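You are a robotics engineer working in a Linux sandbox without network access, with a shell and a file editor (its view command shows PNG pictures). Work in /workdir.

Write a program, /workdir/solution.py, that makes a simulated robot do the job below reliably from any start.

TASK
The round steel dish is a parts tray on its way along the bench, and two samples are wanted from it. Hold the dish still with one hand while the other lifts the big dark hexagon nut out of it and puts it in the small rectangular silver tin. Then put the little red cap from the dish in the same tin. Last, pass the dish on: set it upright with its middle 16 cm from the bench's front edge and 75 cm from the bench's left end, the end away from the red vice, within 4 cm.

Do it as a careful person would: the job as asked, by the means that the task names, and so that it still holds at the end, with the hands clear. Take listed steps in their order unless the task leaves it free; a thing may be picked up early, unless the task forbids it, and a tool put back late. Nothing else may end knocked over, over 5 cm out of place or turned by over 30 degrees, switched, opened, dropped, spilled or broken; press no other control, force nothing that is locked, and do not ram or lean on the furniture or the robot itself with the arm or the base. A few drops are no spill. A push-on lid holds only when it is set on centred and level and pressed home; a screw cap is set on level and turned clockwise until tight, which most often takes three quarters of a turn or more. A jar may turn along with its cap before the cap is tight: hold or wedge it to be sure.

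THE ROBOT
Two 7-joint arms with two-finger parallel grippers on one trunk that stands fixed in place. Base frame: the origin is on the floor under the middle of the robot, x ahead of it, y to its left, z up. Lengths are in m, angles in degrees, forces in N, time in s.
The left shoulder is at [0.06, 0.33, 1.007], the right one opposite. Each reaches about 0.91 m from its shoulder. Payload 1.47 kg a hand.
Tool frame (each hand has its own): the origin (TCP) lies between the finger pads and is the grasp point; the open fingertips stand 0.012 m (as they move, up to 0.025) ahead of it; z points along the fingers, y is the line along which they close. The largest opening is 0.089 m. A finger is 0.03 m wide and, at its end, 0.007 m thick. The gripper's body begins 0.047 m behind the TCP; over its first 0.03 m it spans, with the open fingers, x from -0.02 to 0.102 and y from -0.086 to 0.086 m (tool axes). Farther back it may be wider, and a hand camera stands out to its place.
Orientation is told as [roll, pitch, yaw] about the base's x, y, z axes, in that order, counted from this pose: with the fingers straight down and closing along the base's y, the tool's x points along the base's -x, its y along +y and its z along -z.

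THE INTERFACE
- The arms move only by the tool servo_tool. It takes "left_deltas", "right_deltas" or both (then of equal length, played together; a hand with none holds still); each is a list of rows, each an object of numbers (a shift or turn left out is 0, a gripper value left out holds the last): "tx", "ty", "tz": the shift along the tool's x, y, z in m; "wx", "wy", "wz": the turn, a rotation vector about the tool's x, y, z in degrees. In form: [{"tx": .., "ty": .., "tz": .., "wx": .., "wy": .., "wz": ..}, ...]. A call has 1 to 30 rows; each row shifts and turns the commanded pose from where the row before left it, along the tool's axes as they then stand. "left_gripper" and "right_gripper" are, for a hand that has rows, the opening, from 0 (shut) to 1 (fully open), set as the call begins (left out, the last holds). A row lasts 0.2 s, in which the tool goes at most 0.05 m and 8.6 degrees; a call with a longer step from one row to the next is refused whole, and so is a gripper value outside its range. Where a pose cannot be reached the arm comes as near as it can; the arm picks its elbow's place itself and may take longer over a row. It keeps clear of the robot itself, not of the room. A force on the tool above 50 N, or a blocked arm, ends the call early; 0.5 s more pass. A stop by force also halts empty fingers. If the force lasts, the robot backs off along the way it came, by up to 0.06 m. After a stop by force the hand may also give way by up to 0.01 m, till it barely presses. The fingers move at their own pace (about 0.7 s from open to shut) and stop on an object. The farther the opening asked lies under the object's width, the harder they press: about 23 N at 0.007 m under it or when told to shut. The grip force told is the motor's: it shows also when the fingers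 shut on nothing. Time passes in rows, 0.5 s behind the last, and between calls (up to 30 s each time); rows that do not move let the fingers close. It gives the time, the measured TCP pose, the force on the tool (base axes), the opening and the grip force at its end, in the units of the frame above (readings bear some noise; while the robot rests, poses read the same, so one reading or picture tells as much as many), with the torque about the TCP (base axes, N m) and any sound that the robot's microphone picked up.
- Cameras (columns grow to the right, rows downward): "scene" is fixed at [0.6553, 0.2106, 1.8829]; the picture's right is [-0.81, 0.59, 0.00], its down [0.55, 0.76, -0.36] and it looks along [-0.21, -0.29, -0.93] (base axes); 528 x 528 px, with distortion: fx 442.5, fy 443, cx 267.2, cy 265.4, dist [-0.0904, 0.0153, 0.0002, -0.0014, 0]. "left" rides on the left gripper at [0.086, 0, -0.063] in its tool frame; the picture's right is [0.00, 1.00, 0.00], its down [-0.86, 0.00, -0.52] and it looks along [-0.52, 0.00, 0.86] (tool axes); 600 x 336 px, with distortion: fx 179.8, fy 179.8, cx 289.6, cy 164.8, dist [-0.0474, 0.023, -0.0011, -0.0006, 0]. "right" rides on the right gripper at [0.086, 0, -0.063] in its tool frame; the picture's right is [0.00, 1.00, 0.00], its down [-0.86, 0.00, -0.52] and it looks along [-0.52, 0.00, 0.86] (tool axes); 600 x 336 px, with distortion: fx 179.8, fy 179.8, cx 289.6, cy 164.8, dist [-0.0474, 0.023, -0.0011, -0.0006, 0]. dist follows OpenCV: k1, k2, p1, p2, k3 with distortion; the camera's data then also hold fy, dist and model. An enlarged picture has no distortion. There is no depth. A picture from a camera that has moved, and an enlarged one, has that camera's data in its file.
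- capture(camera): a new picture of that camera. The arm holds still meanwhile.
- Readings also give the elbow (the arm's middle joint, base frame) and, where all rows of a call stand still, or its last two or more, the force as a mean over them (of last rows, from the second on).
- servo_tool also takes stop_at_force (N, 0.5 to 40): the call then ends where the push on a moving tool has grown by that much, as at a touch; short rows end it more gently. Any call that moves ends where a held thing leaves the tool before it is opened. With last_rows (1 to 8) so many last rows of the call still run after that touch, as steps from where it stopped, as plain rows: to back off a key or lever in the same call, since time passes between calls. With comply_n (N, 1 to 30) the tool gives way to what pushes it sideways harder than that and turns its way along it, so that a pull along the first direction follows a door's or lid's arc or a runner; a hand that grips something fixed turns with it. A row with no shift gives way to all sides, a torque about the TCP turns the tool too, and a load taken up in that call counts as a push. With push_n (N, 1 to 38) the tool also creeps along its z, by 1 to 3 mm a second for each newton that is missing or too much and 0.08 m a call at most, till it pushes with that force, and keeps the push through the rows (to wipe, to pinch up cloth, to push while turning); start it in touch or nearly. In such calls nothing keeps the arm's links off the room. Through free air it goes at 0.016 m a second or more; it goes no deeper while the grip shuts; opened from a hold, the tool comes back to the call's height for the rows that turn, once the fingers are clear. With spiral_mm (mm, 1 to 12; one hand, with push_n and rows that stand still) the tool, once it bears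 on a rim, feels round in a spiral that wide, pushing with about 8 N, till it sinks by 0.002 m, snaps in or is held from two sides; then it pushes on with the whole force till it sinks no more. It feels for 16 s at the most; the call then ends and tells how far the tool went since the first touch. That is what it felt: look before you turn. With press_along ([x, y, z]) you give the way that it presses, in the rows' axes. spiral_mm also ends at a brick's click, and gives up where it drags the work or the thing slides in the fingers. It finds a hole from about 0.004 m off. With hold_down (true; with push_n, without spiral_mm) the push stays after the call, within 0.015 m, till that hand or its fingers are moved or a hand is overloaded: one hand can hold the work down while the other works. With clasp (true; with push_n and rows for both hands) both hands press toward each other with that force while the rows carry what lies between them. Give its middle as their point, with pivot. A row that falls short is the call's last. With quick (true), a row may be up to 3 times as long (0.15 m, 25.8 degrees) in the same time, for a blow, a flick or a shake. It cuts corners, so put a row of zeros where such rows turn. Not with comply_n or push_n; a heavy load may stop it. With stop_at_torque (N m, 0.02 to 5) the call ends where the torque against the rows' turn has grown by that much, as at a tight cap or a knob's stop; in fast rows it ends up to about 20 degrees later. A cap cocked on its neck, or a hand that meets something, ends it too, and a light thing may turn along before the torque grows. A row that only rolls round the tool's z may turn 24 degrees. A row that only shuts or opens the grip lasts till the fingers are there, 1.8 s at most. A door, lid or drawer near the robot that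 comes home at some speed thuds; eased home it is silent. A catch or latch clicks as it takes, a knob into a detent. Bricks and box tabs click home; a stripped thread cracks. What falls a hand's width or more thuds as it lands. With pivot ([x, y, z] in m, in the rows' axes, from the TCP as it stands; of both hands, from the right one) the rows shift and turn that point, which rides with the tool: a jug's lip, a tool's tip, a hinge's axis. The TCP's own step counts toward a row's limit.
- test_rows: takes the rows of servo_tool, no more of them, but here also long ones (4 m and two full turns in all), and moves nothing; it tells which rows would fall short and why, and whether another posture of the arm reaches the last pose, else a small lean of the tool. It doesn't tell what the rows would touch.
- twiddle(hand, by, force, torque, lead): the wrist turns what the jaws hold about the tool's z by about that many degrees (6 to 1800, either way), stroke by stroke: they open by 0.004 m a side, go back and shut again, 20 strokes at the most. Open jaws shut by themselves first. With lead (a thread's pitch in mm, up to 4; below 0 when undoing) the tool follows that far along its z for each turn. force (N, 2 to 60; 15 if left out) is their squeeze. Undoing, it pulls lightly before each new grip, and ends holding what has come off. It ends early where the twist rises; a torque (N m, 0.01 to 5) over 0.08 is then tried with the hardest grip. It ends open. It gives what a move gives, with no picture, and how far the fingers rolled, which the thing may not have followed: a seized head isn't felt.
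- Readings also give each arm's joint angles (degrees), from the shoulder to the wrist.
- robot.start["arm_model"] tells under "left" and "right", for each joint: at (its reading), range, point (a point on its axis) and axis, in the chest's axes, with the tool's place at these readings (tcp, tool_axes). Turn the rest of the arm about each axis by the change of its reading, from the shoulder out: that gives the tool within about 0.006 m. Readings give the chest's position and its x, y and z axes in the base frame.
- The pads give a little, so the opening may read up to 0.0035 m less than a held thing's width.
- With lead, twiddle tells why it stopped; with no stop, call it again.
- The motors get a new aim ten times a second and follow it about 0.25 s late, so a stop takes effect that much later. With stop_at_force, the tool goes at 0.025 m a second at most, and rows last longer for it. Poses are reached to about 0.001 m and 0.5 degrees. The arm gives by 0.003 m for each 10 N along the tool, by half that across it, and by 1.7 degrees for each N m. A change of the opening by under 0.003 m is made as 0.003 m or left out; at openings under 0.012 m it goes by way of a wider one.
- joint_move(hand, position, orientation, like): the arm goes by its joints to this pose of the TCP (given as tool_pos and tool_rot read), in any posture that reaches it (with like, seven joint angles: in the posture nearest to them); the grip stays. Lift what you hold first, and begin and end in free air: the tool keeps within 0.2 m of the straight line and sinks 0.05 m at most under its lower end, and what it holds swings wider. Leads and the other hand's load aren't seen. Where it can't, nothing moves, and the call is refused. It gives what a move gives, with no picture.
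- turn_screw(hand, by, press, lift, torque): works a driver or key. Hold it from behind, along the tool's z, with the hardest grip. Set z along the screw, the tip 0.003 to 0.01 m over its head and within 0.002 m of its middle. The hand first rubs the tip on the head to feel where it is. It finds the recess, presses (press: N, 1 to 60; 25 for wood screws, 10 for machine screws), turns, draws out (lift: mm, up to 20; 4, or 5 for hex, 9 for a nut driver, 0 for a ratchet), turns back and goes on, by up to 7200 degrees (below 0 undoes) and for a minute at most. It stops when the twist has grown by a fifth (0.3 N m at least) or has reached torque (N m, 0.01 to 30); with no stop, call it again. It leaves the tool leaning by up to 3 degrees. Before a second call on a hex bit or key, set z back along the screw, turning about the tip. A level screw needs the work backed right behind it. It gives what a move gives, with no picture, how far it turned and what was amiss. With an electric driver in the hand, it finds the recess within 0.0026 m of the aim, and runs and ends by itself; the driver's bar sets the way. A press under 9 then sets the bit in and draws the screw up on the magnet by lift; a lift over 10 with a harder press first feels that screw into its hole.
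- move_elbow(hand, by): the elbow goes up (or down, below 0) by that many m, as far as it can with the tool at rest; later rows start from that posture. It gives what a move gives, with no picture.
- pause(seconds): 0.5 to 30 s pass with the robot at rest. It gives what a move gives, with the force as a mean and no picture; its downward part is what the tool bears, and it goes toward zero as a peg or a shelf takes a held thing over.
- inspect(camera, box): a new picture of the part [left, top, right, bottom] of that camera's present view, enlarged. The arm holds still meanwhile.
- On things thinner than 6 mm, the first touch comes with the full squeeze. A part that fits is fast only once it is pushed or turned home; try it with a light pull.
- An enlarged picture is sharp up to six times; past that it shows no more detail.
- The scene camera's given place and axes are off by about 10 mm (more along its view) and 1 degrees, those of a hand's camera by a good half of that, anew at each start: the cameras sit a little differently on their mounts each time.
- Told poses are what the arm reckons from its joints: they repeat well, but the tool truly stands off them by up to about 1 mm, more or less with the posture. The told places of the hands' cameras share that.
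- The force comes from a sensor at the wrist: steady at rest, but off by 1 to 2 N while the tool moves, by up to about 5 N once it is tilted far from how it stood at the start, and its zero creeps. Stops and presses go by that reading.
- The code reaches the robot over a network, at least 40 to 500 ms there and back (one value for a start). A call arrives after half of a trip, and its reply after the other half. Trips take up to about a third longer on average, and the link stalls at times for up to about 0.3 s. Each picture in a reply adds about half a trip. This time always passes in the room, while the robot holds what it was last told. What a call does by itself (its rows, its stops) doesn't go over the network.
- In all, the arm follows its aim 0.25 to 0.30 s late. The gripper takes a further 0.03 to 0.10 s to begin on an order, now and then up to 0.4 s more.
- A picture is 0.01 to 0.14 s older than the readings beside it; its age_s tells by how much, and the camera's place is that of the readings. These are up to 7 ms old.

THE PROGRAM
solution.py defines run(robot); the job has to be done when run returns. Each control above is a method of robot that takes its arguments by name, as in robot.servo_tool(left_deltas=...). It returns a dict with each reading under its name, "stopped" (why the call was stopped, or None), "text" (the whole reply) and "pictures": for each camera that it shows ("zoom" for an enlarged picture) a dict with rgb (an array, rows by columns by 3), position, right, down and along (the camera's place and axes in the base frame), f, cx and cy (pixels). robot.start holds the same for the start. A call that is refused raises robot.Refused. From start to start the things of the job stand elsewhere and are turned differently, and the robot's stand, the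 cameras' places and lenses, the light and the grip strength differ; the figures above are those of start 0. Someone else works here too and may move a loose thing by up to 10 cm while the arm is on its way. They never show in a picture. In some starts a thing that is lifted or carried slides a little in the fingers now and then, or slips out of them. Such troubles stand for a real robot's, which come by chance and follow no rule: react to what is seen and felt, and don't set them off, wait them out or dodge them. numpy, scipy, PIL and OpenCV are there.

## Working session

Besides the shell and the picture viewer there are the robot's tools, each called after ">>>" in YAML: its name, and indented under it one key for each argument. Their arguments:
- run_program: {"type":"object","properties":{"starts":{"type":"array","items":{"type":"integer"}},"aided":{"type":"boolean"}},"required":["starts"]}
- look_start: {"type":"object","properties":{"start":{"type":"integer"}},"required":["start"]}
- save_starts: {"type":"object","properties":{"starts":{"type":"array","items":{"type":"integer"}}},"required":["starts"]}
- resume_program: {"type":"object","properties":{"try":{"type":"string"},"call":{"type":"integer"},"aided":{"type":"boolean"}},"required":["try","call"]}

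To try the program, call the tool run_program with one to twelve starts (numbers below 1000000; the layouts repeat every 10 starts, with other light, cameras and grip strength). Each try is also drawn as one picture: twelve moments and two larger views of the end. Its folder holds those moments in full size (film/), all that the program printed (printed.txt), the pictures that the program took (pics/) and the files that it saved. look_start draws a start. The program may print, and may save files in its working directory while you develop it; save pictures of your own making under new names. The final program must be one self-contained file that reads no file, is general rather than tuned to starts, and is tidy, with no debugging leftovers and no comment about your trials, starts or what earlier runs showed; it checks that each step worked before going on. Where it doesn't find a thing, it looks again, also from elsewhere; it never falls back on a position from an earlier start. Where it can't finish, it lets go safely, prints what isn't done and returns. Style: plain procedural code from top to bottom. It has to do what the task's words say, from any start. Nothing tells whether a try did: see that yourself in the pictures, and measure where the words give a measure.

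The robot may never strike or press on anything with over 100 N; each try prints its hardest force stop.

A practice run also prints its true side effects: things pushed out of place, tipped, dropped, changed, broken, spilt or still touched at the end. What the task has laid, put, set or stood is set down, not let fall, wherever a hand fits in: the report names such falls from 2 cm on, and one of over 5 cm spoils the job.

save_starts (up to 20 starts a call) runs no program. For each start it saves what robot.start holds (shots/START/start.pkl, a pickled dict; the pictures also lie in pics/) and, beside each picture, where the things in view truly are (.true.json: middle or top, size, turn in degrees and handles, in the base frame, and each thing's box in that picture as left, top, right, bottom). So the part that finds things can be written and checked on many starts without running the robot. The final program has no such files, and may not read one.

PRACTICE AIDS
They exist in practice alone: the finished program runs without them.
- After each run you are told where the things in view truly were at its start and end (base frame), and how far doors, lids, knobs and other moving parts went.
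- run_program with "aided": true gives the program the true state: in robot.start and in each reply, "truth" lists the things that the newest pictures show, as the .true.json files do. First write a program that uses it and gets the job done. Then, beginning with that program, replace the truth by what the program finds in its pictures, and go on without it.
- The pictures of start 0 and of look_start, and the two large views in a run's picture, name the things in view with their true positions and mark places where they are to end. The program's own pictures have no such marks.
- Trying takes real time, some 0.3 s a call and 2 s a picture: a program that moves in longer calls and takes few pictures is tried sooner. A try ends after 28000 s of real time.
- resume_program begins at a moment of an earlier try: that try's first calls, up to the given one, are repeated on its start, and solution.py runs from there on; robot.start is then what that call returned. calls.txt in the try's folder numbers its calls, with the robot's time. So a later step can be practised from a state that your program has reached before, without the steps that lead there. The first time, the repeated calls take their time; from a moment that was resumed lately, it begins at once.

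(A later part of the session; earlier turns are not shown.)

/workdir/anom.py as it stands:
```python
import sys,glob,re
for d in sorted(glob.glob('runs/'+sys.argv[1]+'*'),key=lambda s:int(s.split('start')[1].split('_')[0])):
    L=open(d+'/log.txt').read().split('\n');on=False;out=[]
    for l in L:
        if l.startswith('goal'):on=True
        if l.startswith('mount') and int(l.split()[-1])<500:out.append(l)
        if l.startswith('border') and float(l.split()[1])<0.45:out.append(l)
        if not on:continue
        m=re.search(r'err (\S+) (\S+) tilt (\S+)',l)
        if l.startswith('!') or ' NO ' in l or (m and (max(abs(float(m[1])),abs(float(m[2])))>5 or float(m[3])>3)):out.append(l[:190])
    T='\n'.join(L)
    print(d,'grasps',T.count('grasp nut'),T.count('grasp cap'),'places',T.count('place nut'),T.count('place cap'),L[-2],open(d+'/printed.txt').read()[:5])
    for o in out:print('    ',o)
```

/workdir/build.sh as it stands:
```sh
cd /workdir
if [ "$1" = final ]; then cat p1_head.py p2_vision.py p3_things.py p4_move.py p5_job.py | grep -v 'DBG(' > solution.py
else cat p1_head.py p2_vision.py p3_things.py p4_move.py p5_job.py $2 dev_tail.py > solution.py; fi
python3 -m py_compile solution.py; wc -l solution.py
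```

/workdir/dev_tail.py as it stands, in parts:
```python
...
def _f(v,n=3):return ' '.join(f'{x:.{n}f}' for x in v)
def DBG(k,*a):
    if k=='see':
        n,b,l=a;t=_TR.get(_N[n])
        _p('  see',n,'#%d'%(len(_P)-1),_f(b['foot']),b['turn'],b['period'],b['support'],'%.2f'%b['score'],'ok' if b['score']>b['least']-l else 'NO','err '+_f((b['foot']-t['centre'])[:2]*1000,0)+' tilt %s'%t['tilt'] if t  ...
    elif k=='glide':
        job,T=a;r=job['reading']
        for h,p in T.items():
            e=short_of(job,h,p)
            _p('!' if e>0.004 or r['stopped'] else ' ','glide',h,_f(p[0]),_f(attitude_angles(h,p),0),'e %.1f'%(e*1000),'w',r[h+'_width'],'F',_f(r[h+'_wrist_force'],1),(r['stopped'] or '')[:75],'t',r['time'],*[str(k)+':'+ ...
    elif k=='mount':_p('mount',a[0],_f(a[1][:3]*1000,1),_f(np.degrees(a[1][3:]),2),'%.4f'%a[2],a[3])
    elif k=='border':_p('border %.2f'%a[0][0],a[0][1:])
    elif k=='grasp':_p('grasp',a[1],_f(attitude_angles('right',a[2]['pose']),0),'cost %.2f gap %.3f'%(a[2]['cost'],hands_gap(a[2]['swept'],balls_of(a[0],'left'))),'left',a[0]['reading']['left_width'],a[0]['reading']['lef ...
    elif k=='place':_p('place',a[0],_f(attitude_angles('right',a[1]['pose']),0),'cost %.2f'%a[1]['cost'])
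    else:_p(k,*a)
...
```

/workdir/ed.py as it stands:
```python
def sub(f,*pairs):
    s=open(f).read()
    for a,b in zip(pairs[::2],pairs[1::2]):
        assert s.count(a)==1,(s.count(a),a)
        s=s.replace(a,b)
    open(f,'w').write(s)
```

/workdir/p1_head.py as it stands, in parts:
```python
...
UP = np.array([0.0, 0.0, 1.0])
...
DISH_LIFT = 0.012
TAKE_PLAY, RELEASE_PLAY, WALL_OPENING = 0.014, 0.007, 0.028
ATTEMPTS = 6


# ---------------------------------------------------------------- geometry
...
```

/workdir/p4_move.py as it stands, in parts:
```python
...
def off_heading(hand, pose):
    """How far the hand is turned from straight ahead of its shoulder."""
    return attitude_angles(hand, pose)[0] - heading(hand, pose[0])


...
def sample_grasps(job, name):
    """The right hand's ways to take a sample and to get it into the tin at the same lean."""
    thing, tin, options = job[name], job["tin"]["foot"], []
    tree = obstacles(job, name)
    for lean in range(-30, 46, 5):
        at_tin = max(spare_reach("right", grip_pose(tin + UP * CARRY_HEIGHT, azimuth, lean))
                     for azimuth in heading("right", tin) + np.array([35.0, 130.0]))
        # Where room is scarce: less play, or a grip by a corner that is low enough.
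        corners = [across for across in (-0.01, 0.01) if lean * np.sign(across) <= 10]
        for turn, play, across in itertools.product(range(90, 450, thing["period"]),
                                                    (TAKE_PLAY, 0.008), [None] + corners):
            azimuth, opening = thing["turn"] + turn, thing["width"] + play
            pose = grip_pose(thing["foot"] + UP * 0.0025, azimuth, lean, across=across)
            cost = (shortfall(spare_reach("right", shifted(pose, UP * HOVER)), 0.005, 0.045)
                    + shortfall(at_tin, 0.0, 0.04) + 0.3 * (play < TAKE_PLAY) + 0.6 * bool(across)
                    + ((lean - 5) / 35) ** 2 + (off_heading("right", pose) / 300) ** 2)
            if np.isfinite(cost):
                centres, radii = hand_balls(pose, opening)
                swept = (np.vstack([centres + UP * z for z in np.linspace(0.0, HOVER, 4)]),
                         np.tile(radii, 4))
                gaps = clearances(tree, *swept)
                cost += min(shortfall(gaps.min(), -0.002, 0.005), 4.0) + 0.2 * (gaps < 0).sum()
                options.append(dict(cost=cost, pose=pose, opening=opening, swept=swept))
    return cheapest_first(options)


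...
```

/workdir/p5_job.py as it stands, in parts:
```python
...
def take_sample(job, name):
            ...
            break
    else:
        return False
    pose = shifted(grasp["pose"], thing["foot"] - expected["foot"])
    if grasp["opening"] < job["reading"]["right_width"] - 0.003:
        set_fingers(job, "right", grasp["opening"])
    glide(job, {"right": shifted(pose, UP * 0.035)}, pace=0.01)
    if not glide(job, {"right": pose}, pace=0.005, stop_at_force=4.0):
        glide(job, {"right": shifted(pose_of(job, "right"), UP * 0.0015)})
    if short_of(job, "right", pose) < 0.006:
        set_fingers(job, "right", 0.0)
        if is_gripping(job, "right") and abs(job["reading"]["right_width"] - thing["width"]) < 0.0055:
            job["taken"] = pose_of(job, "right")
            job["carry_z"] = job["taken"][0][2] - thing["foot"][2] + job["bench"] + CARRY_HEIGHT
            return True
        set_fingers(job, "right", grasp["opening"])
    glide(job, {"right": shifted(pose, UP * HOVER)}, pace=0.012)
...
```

```bash
cd /workdir && cp -r p1_head.py p2_vision.py p3_things.py p4_move.py p5_job.py my/ && python3 - <<'E'
from ed import sub
sub('p1_head.py',
"TAKE_PLAY, RELEASE_PLAY, WALL_OPENING = 0.014, 0.007, 0.028\n",
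"TAKE_PLAY, RELEASE_PLAY, WALL_OPENING = 0.014, 0.007, 0.028\nTIP_HEIGHT = {\"nut\": 0.002, \"cap\": 0.0}  # of the fingertips over a sample's underside\nEASY_LEAN = {\"nut\": 35.0, \"cap\": 15.0}  # the low cap needs an upright hand for a deep grip\n")
sub('p4_move.py',
'thing["foot"] + UP * 0.0025, azimuth','thing["foot"] + UP * TIP_HEIGHT[name], azimuth',
'((lean - 5) / 35) ** 2 + (off_heading("right", pose) / 300) ** 2)','((lean - 4) / EASY_LEAN[name]) ** 2 + (off_heading("right", pose) / 300) ** 2)')
sub('p5_job.py','UP * 0.0015)})','UP * 0.001)})')
E
bash build.sh; cat t3.py; python3 t3.py
```

```text
1148 solution.py
exec(open('t_common.py').read())
import json
for p,R in [((0.658,-0.256,1.101),attitude(-20,2)),((0.672,-0.1,1.058),attitude(100,0))]:print(spare_reach('right',(np.array(p),R)))
def mk(s):
    T={}
    for c in('scene','left','right'):
        for o in json.load(open(f'shots/{s}/pics/000_{c}.true.json'))['things']:T[o['name']]=o
    job={'bench':0.93}
    for n,k in {'dish':'steel parts dish','nut':'head nut','cap':'dust cap','tin':'small rocker cover'}.items():
        job[n]=dict(STANCES[n][0],foot=at_height(T[k]['centre'],T[k]['foot_top_z'][0]),turn=(T[k]['yaw']+90)%180,support='dish')
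    return job
def plan(job):
    t=time.time();h=holding_grasp(job)
    if h is None:return 'NO HOLD'
    o='hold %s %.2f'%(attitude_angles('left',h['pose']).round(),h['cost'])
    for n in SAMPLES:
        G=sample_grasps(job,n);g=beside(G,h['balls']) if n=='nut' else G
        if not g:o+=' RELEASE';g=G
        if not g:return o+' NO GRASP'
        g=g[0];job['taken']=g['pose'];pose=place_in_tin(job,n,[]);foot=pose[0]+pose[1]@g['pose'][1].T@(job[n]['foot']-g['pose'][0])
        tr=obstacles(job,n);b={'gap':min(clearances(tr,*hand_balls(pose,job[n]['width'])).min(),clearances(tr,pose[0]+(surface_points(n,job[n])-g['pose'][0])@g['pose'][1]@pose[1].T,0).min())}
        o+=' | %s %s c%.2f/%.2f g%.3f -> %.0f gap %.4f r %.3f %s'%(n,attitude_angles('right',g['pose'])[:2].round(),g['cost'],G[0]['cost'],hands_gap(g['swept'],h['balls']),attitude_angles('right',pose)[0],b['gap'],spare_reach('right',pose),((foot-job['tin']['foot'])@about_z(job['tin']['turn']))[:2])
        job[n]=dict(job[n],foot=foot,turn=job[n]['turn']+attitude_angles('right',pose)[0]-attitude_angles('right',g['pose'])[0])
    return o+' %.1fs'%(time.time()-t)
if __name__=='__main__':
    for s in range(10):print(s,plan(mk(s)))
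0.02542940554883888
-0.0051135389988010704
0 hold [-20.  15.  20.] 0.51 | nut [30. 20.] c0.40/0.17 g0.017 -> 29 gap 0.0057 r 0.219 [ 0.02 -0.  ] | cap [45. 10.] c0.56/0.56 g-0.024 -> 29 gap 0.0086 r 0.212 [-0.02  0.  ] 4.4s
1 hold [-110.   15.  -20.] 0.60 | nut [90. 20.] c0.45/0.03 g0.022 -> 23 gap 0.0058 r 0.164 [ 0.02 -0.  ] | cap [-15.   5.] c0.09/0.09 g-0.037 -> 23 gap 0.0083 r 0.139 [-0.02 -0.  ] 4.8s
2 hold [ 0. 15. 20.] 0.33 | nut [-30. -10.] c0.22/0.00 g0.022 -> -9 gap 0.0055 r 0.152 [-0.02  0.  ] | cap [-30.   5.] c0.04/0.04 g-0.034 -> -9 gap 0.0083 r 0.257 [ 0.02 -0.  ] 5.2s
3 hold [40. 15. 20.] 0.35 | nut [90. 15.] c0.20/0.00 g0.021 -> 75 gap 0.0059 r 0.077 [-0.02  0.  ] | cap [-30.   5.] c0.04/0.04 g-0.055 -> 65 gap 0.0082 r 0.070 [ 0.02 -0.  ] 4.9s
4 hold [-20.  15.  20.] 0.66 | nut [30. 20.] c0.40/0.11 g0.017 -> -65 gap 0.0059 r 0.041 [-0.02 -0.  ] | cap [-15.  15.] c0.57/0.57 g-0.014 -> -65 gap 0.0074 r 0.048 [ 0.018 -0.   ] 4.2s
5 hold [40. 15. 20.] 0.35 | nut [90. 15.] c0.20/0.00 g0.021 -> 4 gap 0.0058 r 0.270 [-0.02  0.  ] | cap [-30.   5.] c0.04/0.04 g-0.055 -> 4 gap 0.0083 r 0.190 [ 0.02 -0.  ] 5.0s
6 hold [40. 15. 20.] 0.34 | nut [90. 15.] c0.19/0.00 g0.021 -> 91 gap 0.0060 r 0.096 [-0.02 -0.  ] | cap [-30.   5.] c0.05/0.05 g-0.055 -> -89 gap 0.0084 r 0.100 [0.02 0.  ] 5.3s
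7 hold [-20.  15.  20.] 0.66 | nut [30. 20.] c0.40/0.10 g0.017 -> -68 gap 0.0058 r 0.153 [-0.02  0.  ] | cap [60. 10.] c0.23/0.23 g-0.041 -> -68 gap 0.0088 r 0.147 [ 0.02 -0.  ] 4.5s
8 hold [ 0. 15. 20.] 0.34 | nut [-30. -10.] c0.24/0.00 g0.022 -> -4 gap 0.0099 r 0.091 [-0.01 -0.  ] | cap [-30.   5.] c0.05/0.05 g-0.034 -> -114 gap 0.0054 r 0.125 [0.025 0.   ] 5.0s
9 hold [-20.  15.  20.] 0.66 | nut [30. 20.] c0.40/0.10 g0.017 -> 59 gap 0.0056 r 0.124 [ 0.02 -0.  ] | cap [60. 10.] c0.23/0.23 g-0.041 -> 59 gap 0.0085 r 0.117 [-0.02  0.  ] 4.5s
```

>>> run_program:
  starts: [0,14,24,30,31,40,41,44,47,48,49,54]
  aided: true

```text
start 0: the program ran to its end; ended at 192 s after 91 calls; force stops 0; side effects: none; picture: runs/013_start0/film.png
truly, at the start (base frame, m): steel parts dish middle [0.68, 0.0, 0.951], turned -90.0 degrees; head nut middle [0.688, -0.012, 0.954], turned -90.0 degrees; small rocker cover middle [0.582, -0.343, 0.95], turned 116.0 degrees; dust cap middle [0.655, 0.02, 0.951], turned -90.0 degrees; workbench front edge top [0.645, 0.05, 0.93], turned -90.0 degrees
truly, at the end (base frame, m): steel parts dish middle [0.683, 0.236, 0.951], turned -91.0 degrees; head nut middle [0.602, -0.335, 0.944], turned -92.0 degrees; small rocker cover middle [0.582, -0.343, 0.95], turned 116.0 degrees; dust cap middle [0.562, -0.354, 0.941], turned -99.0 degrees; workbench front edge top [0.645, 0.05, 0.93], turned -90.0 degrees; spanner drawer middle [0.672, -0.285, 0.8], slid to 0.0 (shut 0.0, open 0.34); wire brush middle [0.821, 0.34, 0.948], turned -87.0 degrees
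truly, parts that move: spanner drawer slides from 0 (shut) to 340 (open) mm: 0 at the start, 0 to 0 on the way, 0 at the end; socket drawer slides from 0 (shut) to 340 (open) mm: 0 at the start, 0 to 0 on the way, 0 at the end
Done: the nut and the cap are in the tin, and the dish is passed on.

start 14: the program ran to its end; ended at 175 s after 92 calls; force stops 0; side effects: none; picture: runs/013_start14/film.png
truly, at the start (base frame, m): steel parts dish middle [0.68, -0.05, 0.951], turned -90.0 degrees; head nut middle [0.688, -0.062, 0.954], turned -90.0 degrees; small rocker cover middle [0.73, -0.514, 0.95], turned 25.0 degrees; dust cap middle [0.655, -0.03, 0.951], turned -90.0 degrees; workbench front edge top [0.645, 0.0, 0.93], turned -90.0 degrees
truly, at the end (base frame, m): steel parts dish middle [0.685, 0.188, 0.951], turned -92.0 degrees; head nut middle [0.738, -0.534, 0.944], turned 175.0 degrees; small rocker cover middle [0.73, -0.514, 0.95], turned 25.0 degrees; dust cap middle [0.72, -0.501, 0.941], turned -138.0 degrees; workbench front edge top [0.645, 0.0, 0.93], turned -90.0 degrees; spanner drawer middle [0.672, -0.335, 0.8], slid to 0.0 (shut 0.0, open 0.34); wire brush middle [0.821, 0.29, 0.948], turned -87.0 degrees
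truly, parts that move: spanner drawer slides from 0 (shut) to 340 (open) mm: 0 at the start, 0 to 0 on the way, 0 at the end; gauge plunger slides from 0 (shut) to 10 (open) mm: 2 at the start, 2 to 2 on the way, 2 at the end
Done: the nut and the cap are in the tin, and the dish is passed on.

start 24: the program ran to its end; ended at 219 s after 112 calls; force stops 0; side effects: none; picture: runs/013_start24/film.png
truly, at the start (base frame, m): steel parts dish middle [0.68, -0.05, 0.951], turned -90.0 degrees; head nut middle [0.688, -0.062, 0.954], turned -90.0 degrees; small rocker cover middle [0.73, -0.514, 0.95], turned 25.0 degrees; dust cap middle [0.655, -0.03, 0.951], turned -90.0 degrees; workbench front edge top [0.645, 0.0, 0.93], turned -90.0 degrees
truly, at the end (base frame, m): steel parts dish middle [0.681, 0.191, 0.951], turned -90.0 degrees; head nut middle [0.739, -0.531, 0.944], turned -175.0 degrees; small rocker cover middle [0.73, -0.514, 0.95], turned 25.0 degrees; dust cap middle [0.722, -0.492, 0.941], turned 60.0 degrees; workbench front edge top [0.645, 0.0, 0.93], turned -90.0 degrees; spanner drawer middle [0.672, -0.335, 0.8], slid to 0.0 (shut 0.0, open 0.34); wire brush middle [0.821, 0.29, 0.948], turned -87.0 degrees
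truly, parts that move: spanner drawer slides from 0 (shut) to 340 (open) mm: 0 at the start, 0 to 0 on the way, 0 at the end; gauge plunger slides from 0 (shut) to 10 (open) mm: 2 at the start, 2 to 2 on the way, 2 at the end; socket drawer slides from 0 (shut) to 340 (open) mm: 0 at the start, 0 to 0 on the way, 0 at the end
Done: the nut and the cap are in the tin, and the dish is passed on.

start 30: the program ran to its end; ended at 200 s after 105 calls; force stops 0; side effects: none; picture: runs/013_start30/film.png
truly, at the start (base frame, m): steel parts dish middle [0.68, 0.0, 0.951], turned -90.0 degrees; head nut middle [0.688, -0.012, 0.954], turned -90.0 degrees; small rocker cover middle [0.582, -0.343, 0.95], turned 116.0 degrees; dust cap middle [0.655, 0.02, 0.951], turned -90.0 degrees; workbench front edge top [0.645, 0.05, 0.93], turned -90.0 degrees
truly, at the end (base frame, m): steel parts dish middle [0.681, 0.239, 0.951], turned -88.0 degrees; head nut middle [0.601, -0.335, 0.944], turned -91.0 degrees; small rocker cover middle [0.582, -0.343, 0.95], turned 116.0 degrees; dust cap middle [0.559, -0.35, 0.941], turned -64.0 degrees; workbench front edge top [0.645, 0.05, 0.93], turned -90.0 degrees; spanner drawer middle [0.671, -0.285, 0.8], slid to 0.0 (shut 0.0, open 0.34); wire brush middle [0.821, 0.34, 0.948], turned -87.0 degrees
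truly, parts that move: spanner drawer slides from 0 (shut) to 340 (open) mm: 0 at the start, 0 to 0 on the way, 0 at the end; gauge plunger slides from 0 (shut) to 10 (open) mm: 2 at the start, 2 to 2 on the way, 2 at the end; socket drawer slides from 0 (shut) to 340 (open) mm: 0 at the start, 0 to 0 on the way, 0 at the end
Done: the nut and the cap are in the tin, and the dish is passed on.

start 31: the program ran to its end; ended at 194 s after 92 calls; force stops 0; side effects: none; picture: runs/013_start31/film.png
truly, at the start (base frame, m): steel parts dish middle [0.68, -0.1, 0.951], turned -90.0 degrees; head nut middle [0.688, -0.112, 0.954], turned -90.0 degrees; small rocker cover middle [0.609, -0.501, 0.95], turned 114.0 degrees; dust cap middle [0.655, -0.08, 0.951], turned -90.0 degrees; workbench front edge top [0.645, -0.05, 0.93], turned -90.0 degrees
truly, at the end (base frame, m): steel parts dish middle [0.682, 0.14, 0.951], turned -92.0 degrees; head nut middle [0.631, -0.493, 0.944], turned -157.0 degrees; small rocker cover middle [0.609, -0.501, 0.95], turned 114.0 degrees; dust cap middle [0.591, -0.507, 0.941], turned -49.0 degrees; workbench front edge top [0.645, -0.05, 0.93], turned -90.0 degrees; spanner drawer middle [0.671, -0.385, 0.8], slid to 0.0 (shut 0.0, open 0.34)
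truly, parts that move: spanner drawer slides from 0 (shut) to 340 (open) mm: 0 at the start, 0 to 0 on the way, 0 at the end; lamp switch turns from -12 (shut) to 12 (open) degrees: 12 at the start, 12 to 12 on the way, 12 at the end; gauge plunger slides from 0 (shut) to 10 (open) mm: 2 at the start, 2 to 2 on the way, 2 at the end
Done: the nut and the cap are in the tin, and the dish is passed on.

start 40: the program ran to its end; ended at 175 s after 91 calls; force stops 0; side effects: none; picture: runs/013_start40/film.png
truly, at the start (base frame, m): steel parts dish middle [0.68, 0.0, 0.951], turned -90.0 degrees; head nut middle [0.688, -0.012, 0.954], turned -90.0 degrees; small rocker cover middle [0.582, -0.343, 0.95], turned 116.0 degrees; dust cap middle [0.655, 0.02, 0.951], turned -90.0 degrees; workbench front edge top [0.645, 0.05, 0.93], turned -90.0 degrees
truly, at the end (base frame, m): steel parts dish middle [0.681, 0.238, 0.951], turned -90.0 degrees; head nut middle [0.6, -0.333, 0.944], turned -91.0 degrees; small rocker cover middle [0.582, -0.343, 0.95], turned 116.0 degrees; dust cap middle [0.564, -0.354, 0.941], turned -105.0 degrees; workbench front edge top [0.645, 0.05, 0.93], turned -90.0 degrees; spanner drawer middle [0.671, -0.285, 0.8], slid to 0.0 (shut 0.0, open 0.34); wire brush middle [0.821, 0.34, 0.948], turned -87.0 degrees
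truly, parts that move: spanner drawer slides from 0 (shut) to 340 (open) mm: 0 at the start, 0 to 0 on the way, 0 at the end; gauge plunger slides from 0 (shut) to 10 (open) mm: 2 at the start, 2 to 2 on the way, 2 at the end; lamp switch turns from -12 (shut) to 12 (open) degrees: 12 at the start, 12 to 12 on the way, 12 at the end; socket drawer slides from 0 (shut) to 340 (open) mm: 0 at the start, 0 to 0 on the way, 0 at the end
Done: the nut and the cap are in the tin, and the dish is passed on.

start 41: the program ran to its end; ended at 191 s after 94 calls; force stops 0; side effects: none; picture: runs/013_start41/film.png
truly, at the start (base frame, m): steel parts dish middle [0.68, -0.1, 0.951], turned -90.0 degrees; head nut middle [0.688, -0.112, 0.954], turned -90.0 degrees; small rocker cover middle [0.609, -0.501, 0.95], turned 114.0 degrees; dust cap middle [0.655, -0.08, 0.951], turned -90.0 degrees; workbench front edge top [0.645, -0.05, 0.93], turned -90.0 degrees
truly, at the end (base frame, m): steel parts dish middle [0.683, 0.138, 0.951], turned -90.0 degrees; head nut middle [0.629, -0.492, 0.944], turned -157.0 degrees; small rocker cover middle [0.609, -0.501, 0.95], turned 114.0 degrees; dust cap middle [0.592, -0.51, 0.941], turned -39.0 degrees; workbench front edge top [0.645, -0.05, 0.93], turned -90.0 degrees; spanner drawer middle [0.671, -0.385, 0.8], slid to 0.0 (shut 0.0, open 0.34)
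truly, parts that move: spanner drawer slides from 0 (shut) to 340 (open) mm: 0 at the start, 0 to 0 on the way, 0 at the end; gauge plunger slides from 0 (shut) to 10 (open) mm: 2 at the start, 2 to 2 on the way, 2 at the end; lamp switch turns from -12 (shut) to 12 (open) degrees: 12 at the start, 12 to 12 on the way, 12 at the end; socket drawer slides from 0 (shut) to 340 (open) mm: 0 at the start, 0 to 0 on the way, 0 at the end
Done: the nut and the cap are in the tin, and the dish is passed on.

start 44: the program ran to its end; ended at 220 s after 93 calls; force stops 0; side effects: none; picture: runs/013_start44/film.png
truly, at the start (base frame, m): steel parts dish middle [0.68, -0.05, 0.951], turned -90.0 degrees; head nut middle [0.688, -0.062, 0.954], turned -90.0 degrees; small rocker cover middle [0.73, -0.514, 0.95], turned 25.0 degrees; dust cap middle [0.655, -0.03, 0.951], turned -90.0 degrees; workbench front edge top [0.645, 0.0, 0.93], turned -90.0 degrees
truly, at the end (base frame, m): steel parts dish middle [0.683, 0.188, 0.951], turned -90.0 degrees; head nut middle [0.74, -0.535, 0.944], turned 174.0 degrees; small rocker cover middle [0.73, -0.514, 0.95], turned 25.0 degrees; dust cap middle [0.723, -0.499, 0.941], turned -140.0 degrees; workbench front edge top [0.645, 0.0, 0.93], turned -90.0 degrees; spanner drawer middle [0.671, -0.335, 0.8], slid to 0.0 (shut 0.0, open 0.34); wire brush middle [0.821, 0.29, 0.948], turned -87.0 degrees
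truly, parts that move: spanner drawer slides from 0 (shut) to 340 (open) mm: 0 at the start, 0 to 0 on the way, 0 at the end; gauge plunger slides from 0 (shut) to 10 (open) mm: 2 at the start, 2 to 2 on the way, 2 at the end; socket drawer slides from 0 (shut) to 340 (open) mm: 0 at the start, 0 to 0 on the way, 0 at the end
Done: the nut and the cap are in the tin, and the dish is passed on.

start 47: the program ran to its end; ended at 180 s after 97 calls; force stops 0; side effects: none; picture: runs/013_start47/film.png
truly, at the start (base frame, m): steel parts dish middle [0.68, -0.05, 0.951], turned -90.0 degrees; head nut middle [0.688, -0.062, 0.954], turned -90.0 degrees; small rocker cover middle [0.619, -0.413, 0.95], turned -160.0 degrees; dust cap middle [0.655, -0.03, 0.951], turned -90.0 degrees; workbench front edge top [0.645, 0.0, 0.93], turned -90.0 degrees
truly, at the end (base frame, m): steel parts dish middle [0.682, 0.178, 0.951], turned -91.0 degrees; head nut middle [0.628, -0.432, 0.944], turned 172.0 degrees; small rocker cover middle [0.619, -0.413, 0.95], turned -160.0 degrees; dust cap middle [0.613, -0.393, 0.941], turned 157.0 degrees; workbench front edge top [0.645, 0.0, 0.93], turned -90.0 degrees; spanner drawer middle [0.671, -0.335, 0.8], slid to 0.0 (shut 0.0, open 0.34); wire brush middle [0.821, 0.29, 0.948], turned -87.0 degrees
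truly, parts that move: spanner drawer slides from 0 (shut) to 340 (open) mm: 0 at the start, 0 to 0 on the way, 0 at the end; gauge plunger slides from 0 (shut) to 10 (open) mm: 2 at the start, 2 to 2 on the way, 2 at the end; lamp switch turns from -12 (shut) to 12 (open) degrees: 12 at the start, 12 to 12 on the way, 12 at the end; socket drawer slides from 0 (shut) to 340 (open) mm: 0 at the start, 0 to 0 on the way, 0 at the end
Done: the nut and the cap are in the tin, and the dish is passed on.

start 48: the program ran to its end; ended at 167 s after 90 calls; force stops 0; side effects: none; picture: runs/013_start48/film.png
truly, at the start (base frame, m): steel parts dish middle [0.58, -0.05, 0.951], turned -90.0 degrees; head nut middle [0.588, -0.062, 0.954], turned -90.0 degrees; small rocker cover middle [0.589, -0.459, 0.95], turned 153.0 degrees; dust cap middle [0.555, -0.03, 0.951], turned -90.0 degrees; workbench front edge top [0.545, 0.0, 0.93], turned -90.0 degrees
truly, at the end (base frame, m): steel parts dish middle [0.581, 0.189, 0.951], turned -89.0 degrees; head nut middle [0.586, -0.47, 0.944], turned -64.0 degrees; small rocker cover middle [0.589, -0.459, 0.95], turned 153.0 degrees; dust cap middle [0.599, -0.439, 0.941], turned 180.0 degrees; workbench front edge top [0.545, 0.0, 0.93], turned -90.0 degrees; wire brush middle [0.721, 0.29, 0.948], turned -87.0 degrees; spanner drawer middle [0.571, -0.335, 0.8], slid to 0.0 (shut 0.0, open 0.34); rubber mallet middle [0.745, -0.05, 0.959], turned -86.0 degrees; inlet valve middle [0.775, -0.48, 1.024], turned -90.0 degrees
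truly, parts that move: spanner drawer slides from 0 (shut) to 340 (open) mm: 0 at the start, 0 to 0 on the way, 0 at the end; gauge plunger slides from 0 (shut) to 10 (open) mm: 2 at the start, 2 to 2 on the way, 2 at the end; socket drawer slides from 0 (shut) to 340 (open) mm: 0 at the start, 0 to 0 on the way, 0 at the end
Done: the nut and the cap are in the tin, and the dish is passed on.

start 49: the program ran to its end; ended at 158 s after 89 calls; force stops 0; side effects: none; picture: runs/013_start49/film.png
truly, at the start (base frame, m): steel parts dish middle [0.68, -0.05, 0.951], turned -90.0 degrees; head nut middle [0.688, -0.062, 0.954], turned -90.0 degrees; small rocker cover middle [0.657, -0.336, 0.95], turned 153.0 degrees; dust cap middle [0.655, -0.03, 0.951], turned -90.0 degrees; workbench front edge top [0.645, 0.0, 0.93], turned -90.0 degrees
truly, at the end (base frame, m): steel parts dish middle [0.683, 0.185, 0.951], turned -90.0 degrees; head nut middle [0.669, -0.317, 0.944], turned -60.0 degrees; small rocker cover middle [0.657, -0.336, 0.95], turned 153.0 degrees; dust cap middle [0.648, -0.352, 0.941], turned -72.0 degrees; workbench front edge top [0.645, 0.0, 0.93], turned -90.0 degrees; spanner drawer middle [0.671, -0.335, 0.8], slid to 0.0 (shut 0.0, open 0.34); wire brush middle [0.821, 0.29, 0.948], turned -87.0 degrees
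truly, parts that move: spanner drawer slides from 0 (shut) to 340 (open) mm: 0 at the start, 0 to 0 on the way, 0 at the end; gauge plunger slides from 0 (shut) to 10 (open) mm: 2 at the start, 2 to 2 on the way, 2 at the end
Done: the nut and the cap are in the tin, and the dish is passed on.

start 54: the program ran to its end; ended at 188 s after 94 calls; force stops 0; side effects: none; picture: runs/013_start54/film.png
truly, at the start (base frame, m): steel parts dish middle [0.68, -0.05, 0.951], turned -90.0 degrees; head nut middle [0.688, -0.062, 0.954], turned -90.0 degrees; small rocker cover middle [0.73, -0.514, 0.95], turned 25.0 degrees; dust cap middle [0.655, -0.03, 0.951], turned -90.0 degrees; workbench front edge top [0.645, 0.0, 0.93], turned -90.0 degrees
truly, at the end (base frame, m): steel parts dish middle [0.683, 0.187, 0.951], turned -90.0 degrees; head nut middle [0.74, -0.535, 0.944], turned -176.0 degrees; small rocker cover middle [0.73, -0.514, 0.95], turned 25.0 degrees; dust cap middle [0.724, -0.499, 0.941], turned -125.0 degrees; workbench front edge top [0.645, 0.0, 0.93], turned -90.0 degrees; spanner drawer middle [0.671, -0.335, 0.8], slid to 0.0 (shut 0.0, open 0.34); wire brush middle [0.821, 0.29, 0.948], turned -87.0 degrees
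truly, parts that move: spanner drawer slides from 0 (shut) to 340 (open) mm: 0 at the start, 0 to 0 on the way, 0 at the end; gauge plunger slides from 0 (shut) to 10 (open) mm: 2 at the start, 2 to 2 on the way, 2 at the end
Done: the nut and the cap are in the tin, and the dish is passed on.
```

```bash
cd /workdir && python3 anom.py 013; for d in runs/013_*; do echo $d $(grep 'grasp cap' $d/log.txt | cut -d' ' -f3-7); done
```

```text
runs/013_start0 grasps 1 1 places 1 1 cpu 18.151526076 pics 30 Done:
     ! glide right 0.597 -0.337 0.963 28 20 0 e 5.6 w 0.03 F 0.0 -0.1 0.5 stopped in row 11 (right hand): the force on the tool changed by as much as t 104.1
runs/013_start14 grasps 1 1 places 1 1 cpu 18.79237904 pics 30 Done:
     ! glide right 0.652 -0.031 0.971 -15 15 0 e 1.3 w 0.0285 F -0.7 0.0 1.2 stopped in row 9 (right hand): the force on the tool changed by as much as  t 121.1
     ! glide left 0.670 0.260 0.973 10 0 20 e 4.4 w 0.0027 F -0.5 0.4 -0.8 stopped in row 5 (left hand): the force on the tool changed by as much as w t 165.8
runs/013_start24 grasps 1 3 places 1 2 cpu 20.460599432 pics 34 Done:
     ! glide right 0.653 -0.028 0.971 -15 15 0 e 1.3 w 0.0293 F 0.5 0.3 0.9 stopped in row 8 (right hand): the force on the tool changed by as much as  t 126.9
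     ! glide right 0.721 -0.492 1.011 -65 15 0 e 312.4 w 0.0 F 0.4 -0.5 0.0 stopped in row 7 (right hand): the held thing left the tool; the commanded  t 134.7
       see cap #25 0.687 -0.148 0.929 0.0 15 bench 1.00 ok err 0 0 tilt 90
       see cap #26 0.739 -0.128 0.929 0.0 15 bench 1.00 ok err 0 1 tilt 90
       see cap #27 0.739 -0.128 0.929 0.0 15 bench 1.00 ok err 0 1 tilt 90
     ! glide right 0.742 -0.130 1.029 -30 15 0 e 6.1 w 0.0288 F 0.2 0.5 0.2  t 154.4 right hand out of reach, approached as far as the arm can:row 8 (row 8: joint 1 at its end (1 is at the should
       see cap #28 0.738 -0.128 0.929 0.0 15 bench 1.00 ok err -1 1 tilt 90
       see cap #30 0.721 -0.491 0.933 0.0 15 tin 1.00 ok err -1 1 tilt 90
runs/013_start30 grasps 1 2 places 1 2 cpu 20.270765754 pics 32 Done:
     ! glide right 0.564 -0.354 1.009 28 10 0 e 160.1 w 0.0 F 0.0 0.1 0.2 stopped in row 10 (right hand): the held thing left the tool; the commanded t 132.2
       see cap #25 0.672 -0.120 0.930 0.0 15 bench 1.00 ok err 1 0 tilt 88
       see cap #26 0.672 -0.120 0.930 0.0 15 bench 1.00 ok err 1 0 tilt 88
       see cap #28 0.561 -0.350 0.934 0.0 15 tin 1.00 ok err 2 0 tilt 88
runs/013_start31 grasps 1 1 places 1 1 cpu 18.941853076 pics 30 Done:
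     border 0.43 (array([0.528, 0.   , 0.936]), 0.0)
runs/013_start40 grasps 1 1 places 1 1 cpu 18.260319432 pics 30 Done:
runs/013_start41 grasps 1 1 places 1 1 cpu 18.782573370999998 pics 30 Done:
runs/013_start44 grasps 1 1 places 1 1 cpu 18.659064142 pics 30 Done:
runs/013_start47 grasps 1 1 places 1 1 cpu 18.932296121 pics 32 Done:
     ! glide right 0.625 -0.429 0.964 -69 20 0 e 3.7 w 0.0299 F -0.5 0.2 0.0 stopped in row 11 (right hand): the force on the tool changed by as much as t 92.5
     ! glide right 0.612 -0.393 0.961 -69 10 0 e 0.6 w 0.0148 F 0.4 0.5 0.8 stopped in row 11 (right hand): the force on the tool changed by as much as t 130.7
     ! glide left 0.646 0.248 0.973 30 0 21 e 14.9 w 0.0061 F -1.1 -1.4 2.2 stopped in row 4 (left hand): the force on the tool changed by as much as w t 170.0
runs/013_start48 grasps 1 1 places 1 1 cpu 18.991003866 pics 30 Done:
     border 0.42 (array([0.41200525, 0.00120426, 0.932     ]), -0.5)
     ! glide right 0.585 -0.471 0.963 -4 -10 0 e 3.5 w 0.03 F 0.4 0.2 0.4 stopped in row 11 (right hand): the force on the tool changed by as much as t 89.3
     ! glide right 0.599 -0.439 0.961 -114 5 0 e 6.3 w 0.0149 F 0.1 0.1 0.4 stopped in row 11 (right hand): the force on the tool changed by as much as t 128.0
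runs/013_start49 grasps 1 1 places 1 1 cpu 18.674170742999998 pics 30 Done:
     ! glide left 0.610 0.174 0.974 -80 -0 -19 e 3.6 w 0.0055 F 0.3 -0.6 -1.1 stopped in row 5 (left hand): the force on the tool changed by as much as w t 148.9
runs/013_start54 grasps 1 1 places 1 1 cpu 18.682794412 pics 30 Done:
     ! glide right 0.652 -0.026 1.029 -30 15 0 e 5.9 w 0.0376 F 0.1 -0.2 -0.3  t 120.9 right hand out of reach, approached as far as the arm can:row 13 (row 13: joint 1 at its end (1 is at the sh
     ! glide right 0.652 -0.026 1.021 -30 15 0 e 5.8 w 0.0376 F 0.0 -0.2 -0.2  t 121.8 right hand out of reach, approached as far as the arm can:row 1 (row 1: joint 1 at its end (1 is at the shou
runs/013_start0 45 10 0 cost 0.65
runs/013_start14 -15 15 0 cost 0.61
runs/013_start24 -15 15 0 cost 0.59 75 10 0 cost 0.66 -30 15 0 cost 2.05
runs/013_start30 45 10 0 cost 0.61 15 5 0 cost 0.00
runs/013_start31 -30 5 0 cost 0.15
runs/013_start40 45 10 0 cost 0.55
runs/013_start41 -30 5 0 cost 0.11
runs/013_start44 -15 15 0 cost 0.61
runs/013_start47 45 10 0 cost 0.28
runs/013_start48 -30 5 0 cost 0.05
runs/013_start49 45 10 0 cost 0.34
runs/013_start54 -30 15 0 cost 0.63
```

View /workdir/runs/013_start24/film.png

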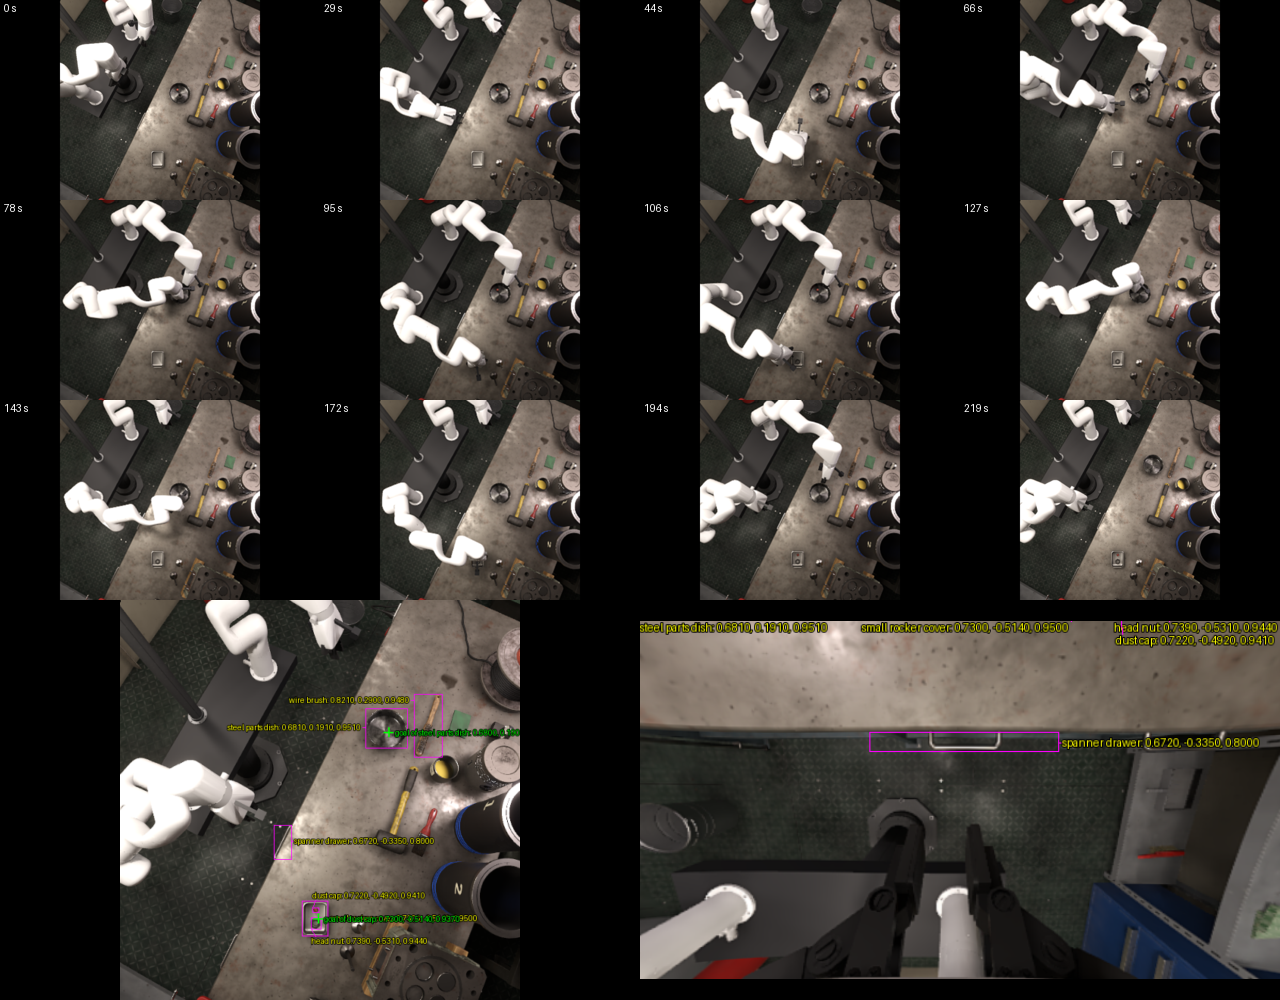

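```bash
cd /workdir && grep -A12 'grasp cap' runs/013_start54/log.txt | cut -c1-420; echo; grep -A40 'left the tool' runs/013_start24/log.txt | cut -c1-330 | head -36; grep -l 'joint 1 at its end' runs/0*/log.txt; grep -h 'joint . at its end' runs/0*/log.txt | cut -c1-70,120-260 | sort | uniq | head -40
```

```text
grasp cap -30 15 0 cost 0.63 gap 0.247 left 0.0279 [-0.3, 0.5, -0.5]
! glide right 0.652 -0.026 1.029 -30 15 0 e 5.9 w 0.0376 F 0.1 -0.2 -0.3  t 120.9 right hand out of reach, approached as far as the arm can:row 13 (row 13: joint 1 at its end (1 is at the shoulder); short by 0.006 m and 0.0 degrees)
! glide right 0.652 -0.026 1.021 -30 15 0 e 5.8 w 0.0376 F 0.0 -0.2 -0.2  t 121.8 right hand out of reach, approached as far as the arm can:row 1 (row 1: joint 1 at its end (1 is at the shoulder); short by 0.005 m and 0.0 degrees)
  glide right 0.652 -0.026 1.021 -30 15 0 e 3.3 w 0.0376 F 0.0 -0.1 -0.1  t 122.8 right hand out of reach, approached as far as the arm can:row 1 (row 1: joint 1 at its end (1 is at the shoulder); short by 0.004 m and 0.0 degrees)
  glide right 0.652 -0.026 1.021 -30 15 0 e 2.3 w 0.0376 F 0.1 -0.2 -0.2  t 124.0
  see cap #24 0.655 -0.029 0.943 0.0 15 dish 1.00 ok err -0 1 tilt 0
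  glide right 0.652 -0.027 1.006 -30 15 0 e 0.3 w 0.0296 F -0.1 -0.4 -0.2  t 127.6
  glide right 0.652 -0.027 0.971 -30 15 0 e 0.9 w 0.0296 F 0.2 -0.2 2.6  t 130.0
place cap -65 15 0 cost 0.26
  glide right 0.652 -0.027 1.010 -30 15 -0 e 1.9 w 0.0147 F 0.3 -0.4 -0.1  t 135.0
  glide right 0.722 -0.496 1.010 -65 15 0 e 1.9 w 0.0147 F 0.1 0.1 -0.3  t 139.8
  see tin #25 0.730 -0.511 0.929 114.0 180 bench 0.86 ok err 0 3 tilt 0
  glide right 0.722 -0.496 0.962 -65 15 0 e 0.5 w 0.0147 F 0.0 -0.2 0.0  t 143.6

! glide right 0.721 -0.492 1.011 -65 15 0 e 312.4 w 0.0 F 0.4 -0.5 0.0 stopped in row 7 (right hand): the held thing left the tool; the commanded  t 134.7
  glide right 0.676 -0.183 1.029 -32 15 0 e 0.4 w 0.0 F 0.0 -0.1 -0.1  t 137.2
  glide right 0.608 -0.204 1.076 13 25 0 e 0.8 w 0.0 F 0.2 -0.2 0.2  t 139.5
  see dish #25 0.681 -0.050 0.929 0.0 1 bench 0.83 ok err -0 0 tilt 0
  see cap #25 0.687 -0.148 0.929 0.0 15 bench 1.00 ok err 0 0 tilt 90
grasp cap 75 10 0 cost 0.66 gap 0.415 left 0.028 [0.3, -0.1, -0.2]
  glide right 0.687 -0.150 1.029 75 10 0 e 0.9 w 0.0 F -0.1 0.1 0.6  t 143.4
  glide right 0.687 -0.150 1.006 75 10 0 e 0.6 w 0.0 F 0.2 -0.2 0.0  t 144.5
  see cap #26 0.739 -0.128 0.929 0.0 15 bench 1.00 ok err 0 1 tilt 90
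  glide right 0.686 -0.150 1.029 75 10 0 e 0.3 w 0.0288 F -0.1 0.2 0.1  t 148.0
  glide right 0.615 -0.169 1.076 16 25 0 e 0.4 w 0.0288 F 0.2 0.1 -0.1  t 151.0
  see dish #27 0.681 -0.050 0.929 0.0 1 bench 0.78 ok err -0 0 tilt 0
  see cap #27 0.739 -0.128 0.929 0.0 15 bench 1.00 ok err 0 1 tilt 90
grasp cap -30 15 0 cost 2.05 gap 0.378 left 0.028 [0.6, -0.3, -0.1]
! glide right 0.742 -0.130 1.029 -30 15 0 e 6.1 w 0.0288 F 0.2 0.5 0.2  t 154.4 right hand out of reach, approached as far as the arm can:row 8 (row 8: joint 1 at its end (1 is at the shoulder); short by 0.007 m and 2.0 degrees)
  glide right 0.742 -0.130 1.007 -30 15 0 e 2.4 w 0.0288 F -0.1 -0.1 0.1  t 155.6
  glide right 0.742 -0.130 1.007 -30 15 0 e 1.5 w 0.0288 F 0.2 -0.2 -0.1  t 156.8
  see cap #28 0.738 -0.128 0.929 0.0 15 bench 1.00 ok err -1 1 tilt 90
  glide right 0.741 -0.130 0.992 -30 15 0 e 0.7 w 0.0288 F 0.1 -0.1 0.4  t 160.2
  glide right 0.741 -0.130 0.957 -30 15 0 e 1.0 w 0.0288 F 0.1 0.1 1.7  t 162.6
place cap -65 15 0 cost 0.41
  glide right 0.741 -0.130 1.010 -30 15 -0 e 1.3 w 0.0192 F 0.5 -0.1 0.3  t 168.1
  glide right 0.722 -0.493 1.010 -65 15 0 e 0.4 w 0.0192 F 0.1 0.0 0.1  t 172.2
  see tin #29 0.730 -0.510 0.929 114.0 180 bench 0.85 ok err 0 4 tilt 0
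  glide right 0.722 -0.493 0.962 -65 15 0 e 1.2 w 0.0192 F -0.2 -0.3 1.8  t 176.2
  glide right 0.723 -0.494 1.012 -65 15 0 e 1.4 w 0.0256 F 0.5 -0.1 0.2  t 179.9
  glide right 0.722 -0.493 1.029 -65 15 0 e 1.1 w 0.0256 F 0.1 0.0 0.3  t 181.2
  glide right 0.651 -0.480 1.076 -14 25 0 e 1.5 w 0.0256 F 0.5 0.2 0.1  t 183.8
  see tin #30 0.730 -0.514 0.929 114.0 180 bench 0.87 ok err 0 0 tilt 0
  see cap #30 0.721 -0.491 0.933 0.0 15 tin 1.00 ok err -1 1 tilt 90
  glide right 0.420 -0.300 1.129 -0 20 0 e 1.4 w 0.0256 F 0.2 -0.2 0.3  t 187.2
  glide left 0.616 -0.010 1.076 -31 25 0 e 1.0 w 0.028 F 0.6 0.0 0.1  t 190.3
  see dish #31 0.681 -0.050 0.929 0.0 1 bench 0.85 ok err -0 0 tilt 0
  glide left 0.665 0.039 1.029 10 0 20 e 0.9 w 0.028 F 0.5 0.0 0.0  t 193.9
  glide left 0.665 0.039 1.021 10 0 20 e 0.9 w 0.028 F 0.4 -0.1 0.0  t 195.1
  see dish #32 0.678 -0.051 0.929 0.0 1 bench 0.62 ok err -3 -1 tilt 0
runs/013_start24/log.txt
runs/013_start54/log.txt
  glide right 0.652 -0.026 1.021 -30 15 0 e 3.3 w 0.0376 F 0.0 -0.1 -0s far as the arm can:row 1 (row 1: joint 1 at its end (1 is at the shoulder); short by 0.004 m and 0.0 degrees)
! glide right 0.652 -0.026 1.021 -30 15 0 e 5.8 w 0.0376 F 0.0 -0.2 -0s far as the arm can:row 1 (row 1: joint 1 at its end (1 is at the shoulder); short by 0.005 m and 0.0 degrees)
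! glide right 0.652 -0.026 1.029 -30 15 0 e 5.9 w 0.0376 F 0.1 -0.2 -0s far as the arm can:row 13 (row 13: joint 1 at its end (1 is at the shoulder); short by 0.006 m and 0.0 degrees)
! glide right 0.742 -0.130 1.029 -30 15 0 e 6.1 w 0.0288 F 0.2 0.5 0.2far as the arm can:row 8 (row 8: joint 1 at its end (1 is at the shoulder); short by 0.007 m and 2.0 degrees)
```

```bash
cd /workdir && python3 -c "
import pickle
s=pickle.load(open('shots/0/start.pkl','rb'))
import pprint;pprint.pprint(s['arm_model']['right'],width=150)
"; grep -B3 -A14 'e 14.9' runs/013_start47/log.txt | cut -c1-200
```

```text
{'at': [68.79, -24.09, -26.62, 93.35, -11.12, 108.13, -139.28],
 'axis': [[0.0, 0.0, 1.0],
          [-0.9323, 0.3618, 0.0],
          [-0.1477, -0.3805, 0.9129],
          [-0.6855, 0.7048, 0.1829],
          [0.7204, 0.6199, 0.311],
          [-0.6522, 0.7581, -0.0004],
          [0.0001, -0.0005, -1.0]],
 'point': [[0.06, -0.33, 0.0],
           [0.06, -0.33, 0.0],
           [0.0167, -0.4415, 0.2675],
           [0.0542, -0.4101, 0.2866],
           [0.2927, -0.2245, 0.4654],
           [0.2927, -0.2245, 0.4654],
           [0.3503, -0.1749, 0.3684]],
 'range': [[-175.0, 175.0], [-116.0, 118.0], [-175.0, 175.0], [-3.0, 181.0], [-175.0, 175.0], [-95.0, 178.0], [-175.0, 175.0]],
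 'slides': [False, False, False, False, False, False, False],
 'tcp': [0.3503, -0.175, 0.2186],
 'tool_axes': [[-1.0, 0.0002, -0.0001], [0.0002, 1.0, -0.0005], [0.0001, -0.0005, -1.0]]}
  glide left 0.672 -0.029 0.973 30 0 20 e 1.1 w 0.0281 F -0.3 0.2 -0.6  t 160.8
  glide left 0.672 -0.030 0.986 30 -0 20 e 0.8 w 0.0061 F 0.1 -0.1 -3.6  t 164.0
  glide left 0.646 0.249 0.986 30 -0 20 e 1.5 w 0.0061 F -0.1 -2.5 3.4  t 168.7
! glide left 0.646 0.248 0.973 30 0 21 e 14.9 w 0.0061 F -1.1 -1.4 2.2 stopped in row 4 (left hand): the force on the tool changed by as much as w t 170.0
  glide left 0.637 0.264 1.034 30 0 21 e 1.5 w 0.0281 F -0.1 -0.1 -0.7  t 173.9
  glide left 0.608 0.203 1.076 -13 25 0 e 1.2 w 0.0281 F 0.1 0.2 -0.6  t 177.4
  see dish #31 0.683 0.178 0.929 0.0 1 bench 0.87 ok err 1 0 tilt 0
  glide left 0.420 0.300 1.129 0 20 0 e 0.6 w 0.0281 F 0.2 0.0 -0.3  t 179.7
cpu 18.932296121 pics 32
```

```bash
cd /workdir && ls runs/013_start54 runs/013_start54/pics | head -20; head -5 runs/013_start54/calls.txt | cut -c1-300; cat runs/013_start54/pics/$(ls runs/013_start54/pics | grep json | head -1) | head -30
```

```text
runs/013_start54:
calls.txt
film
film.png
log.txt
pics
pics.pkl
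printed.txt
solution.py

runs/013_start54/pics:
000_left.json
000_left.png
000_right.json
000_right.png
000_scene.json
000_scene.png
005_left.json
005_left.png
006_right.json
1 1.9 s servo_tool
2 4.1 s servo_tool
3 10.5 s servo_tool
4 10.7 s capture
5 11.1 s capture
{"position": [0.2275, 0.0638, 1.3014], "right": [0.002, 1.0, 0.001], "down": [0.8571, -0.0023, 0.5152], "along": [0.5152, -0.0001, -0.8571], "f": 179.8, "cx": 289.6, "cy": 164.8, "fy": 179.8, "dist": [-0.0474, 0.023, -0.0011, -0.0006, 0], "model": "radial", "age_s": 0.031}
```

```bash
cd /workdir && python3 - <<'E'
from ed import sub
sub('p1_head.py',
"TIP_HEIGHT = {\"nut\": 0.002, \"cap\": 0.0}  # of the fingertips over a sample's underside\nEASY_LEAN = {\"nut\": 35.0, \"cap\": 15.0}  # the low cap needs an upright hand for a deep grip\n",
"TIP_HEIGHT = {\"nut\": 0.002, \"cap\": 0.0005}  # of the fingertips over a sample's underside\n")
sub('p4_move.py','((lean - 4) / EASY_LEAN[name]) ** 2','((lean - 5) / 35) ** 2')
sub('dev_tail.py',"'t',r['time'],","'t',r['time'],'J',_f(r[h+'_joint angles'],0),'|',")
E
bash build.sh
```

```text
1147 solution.py
```

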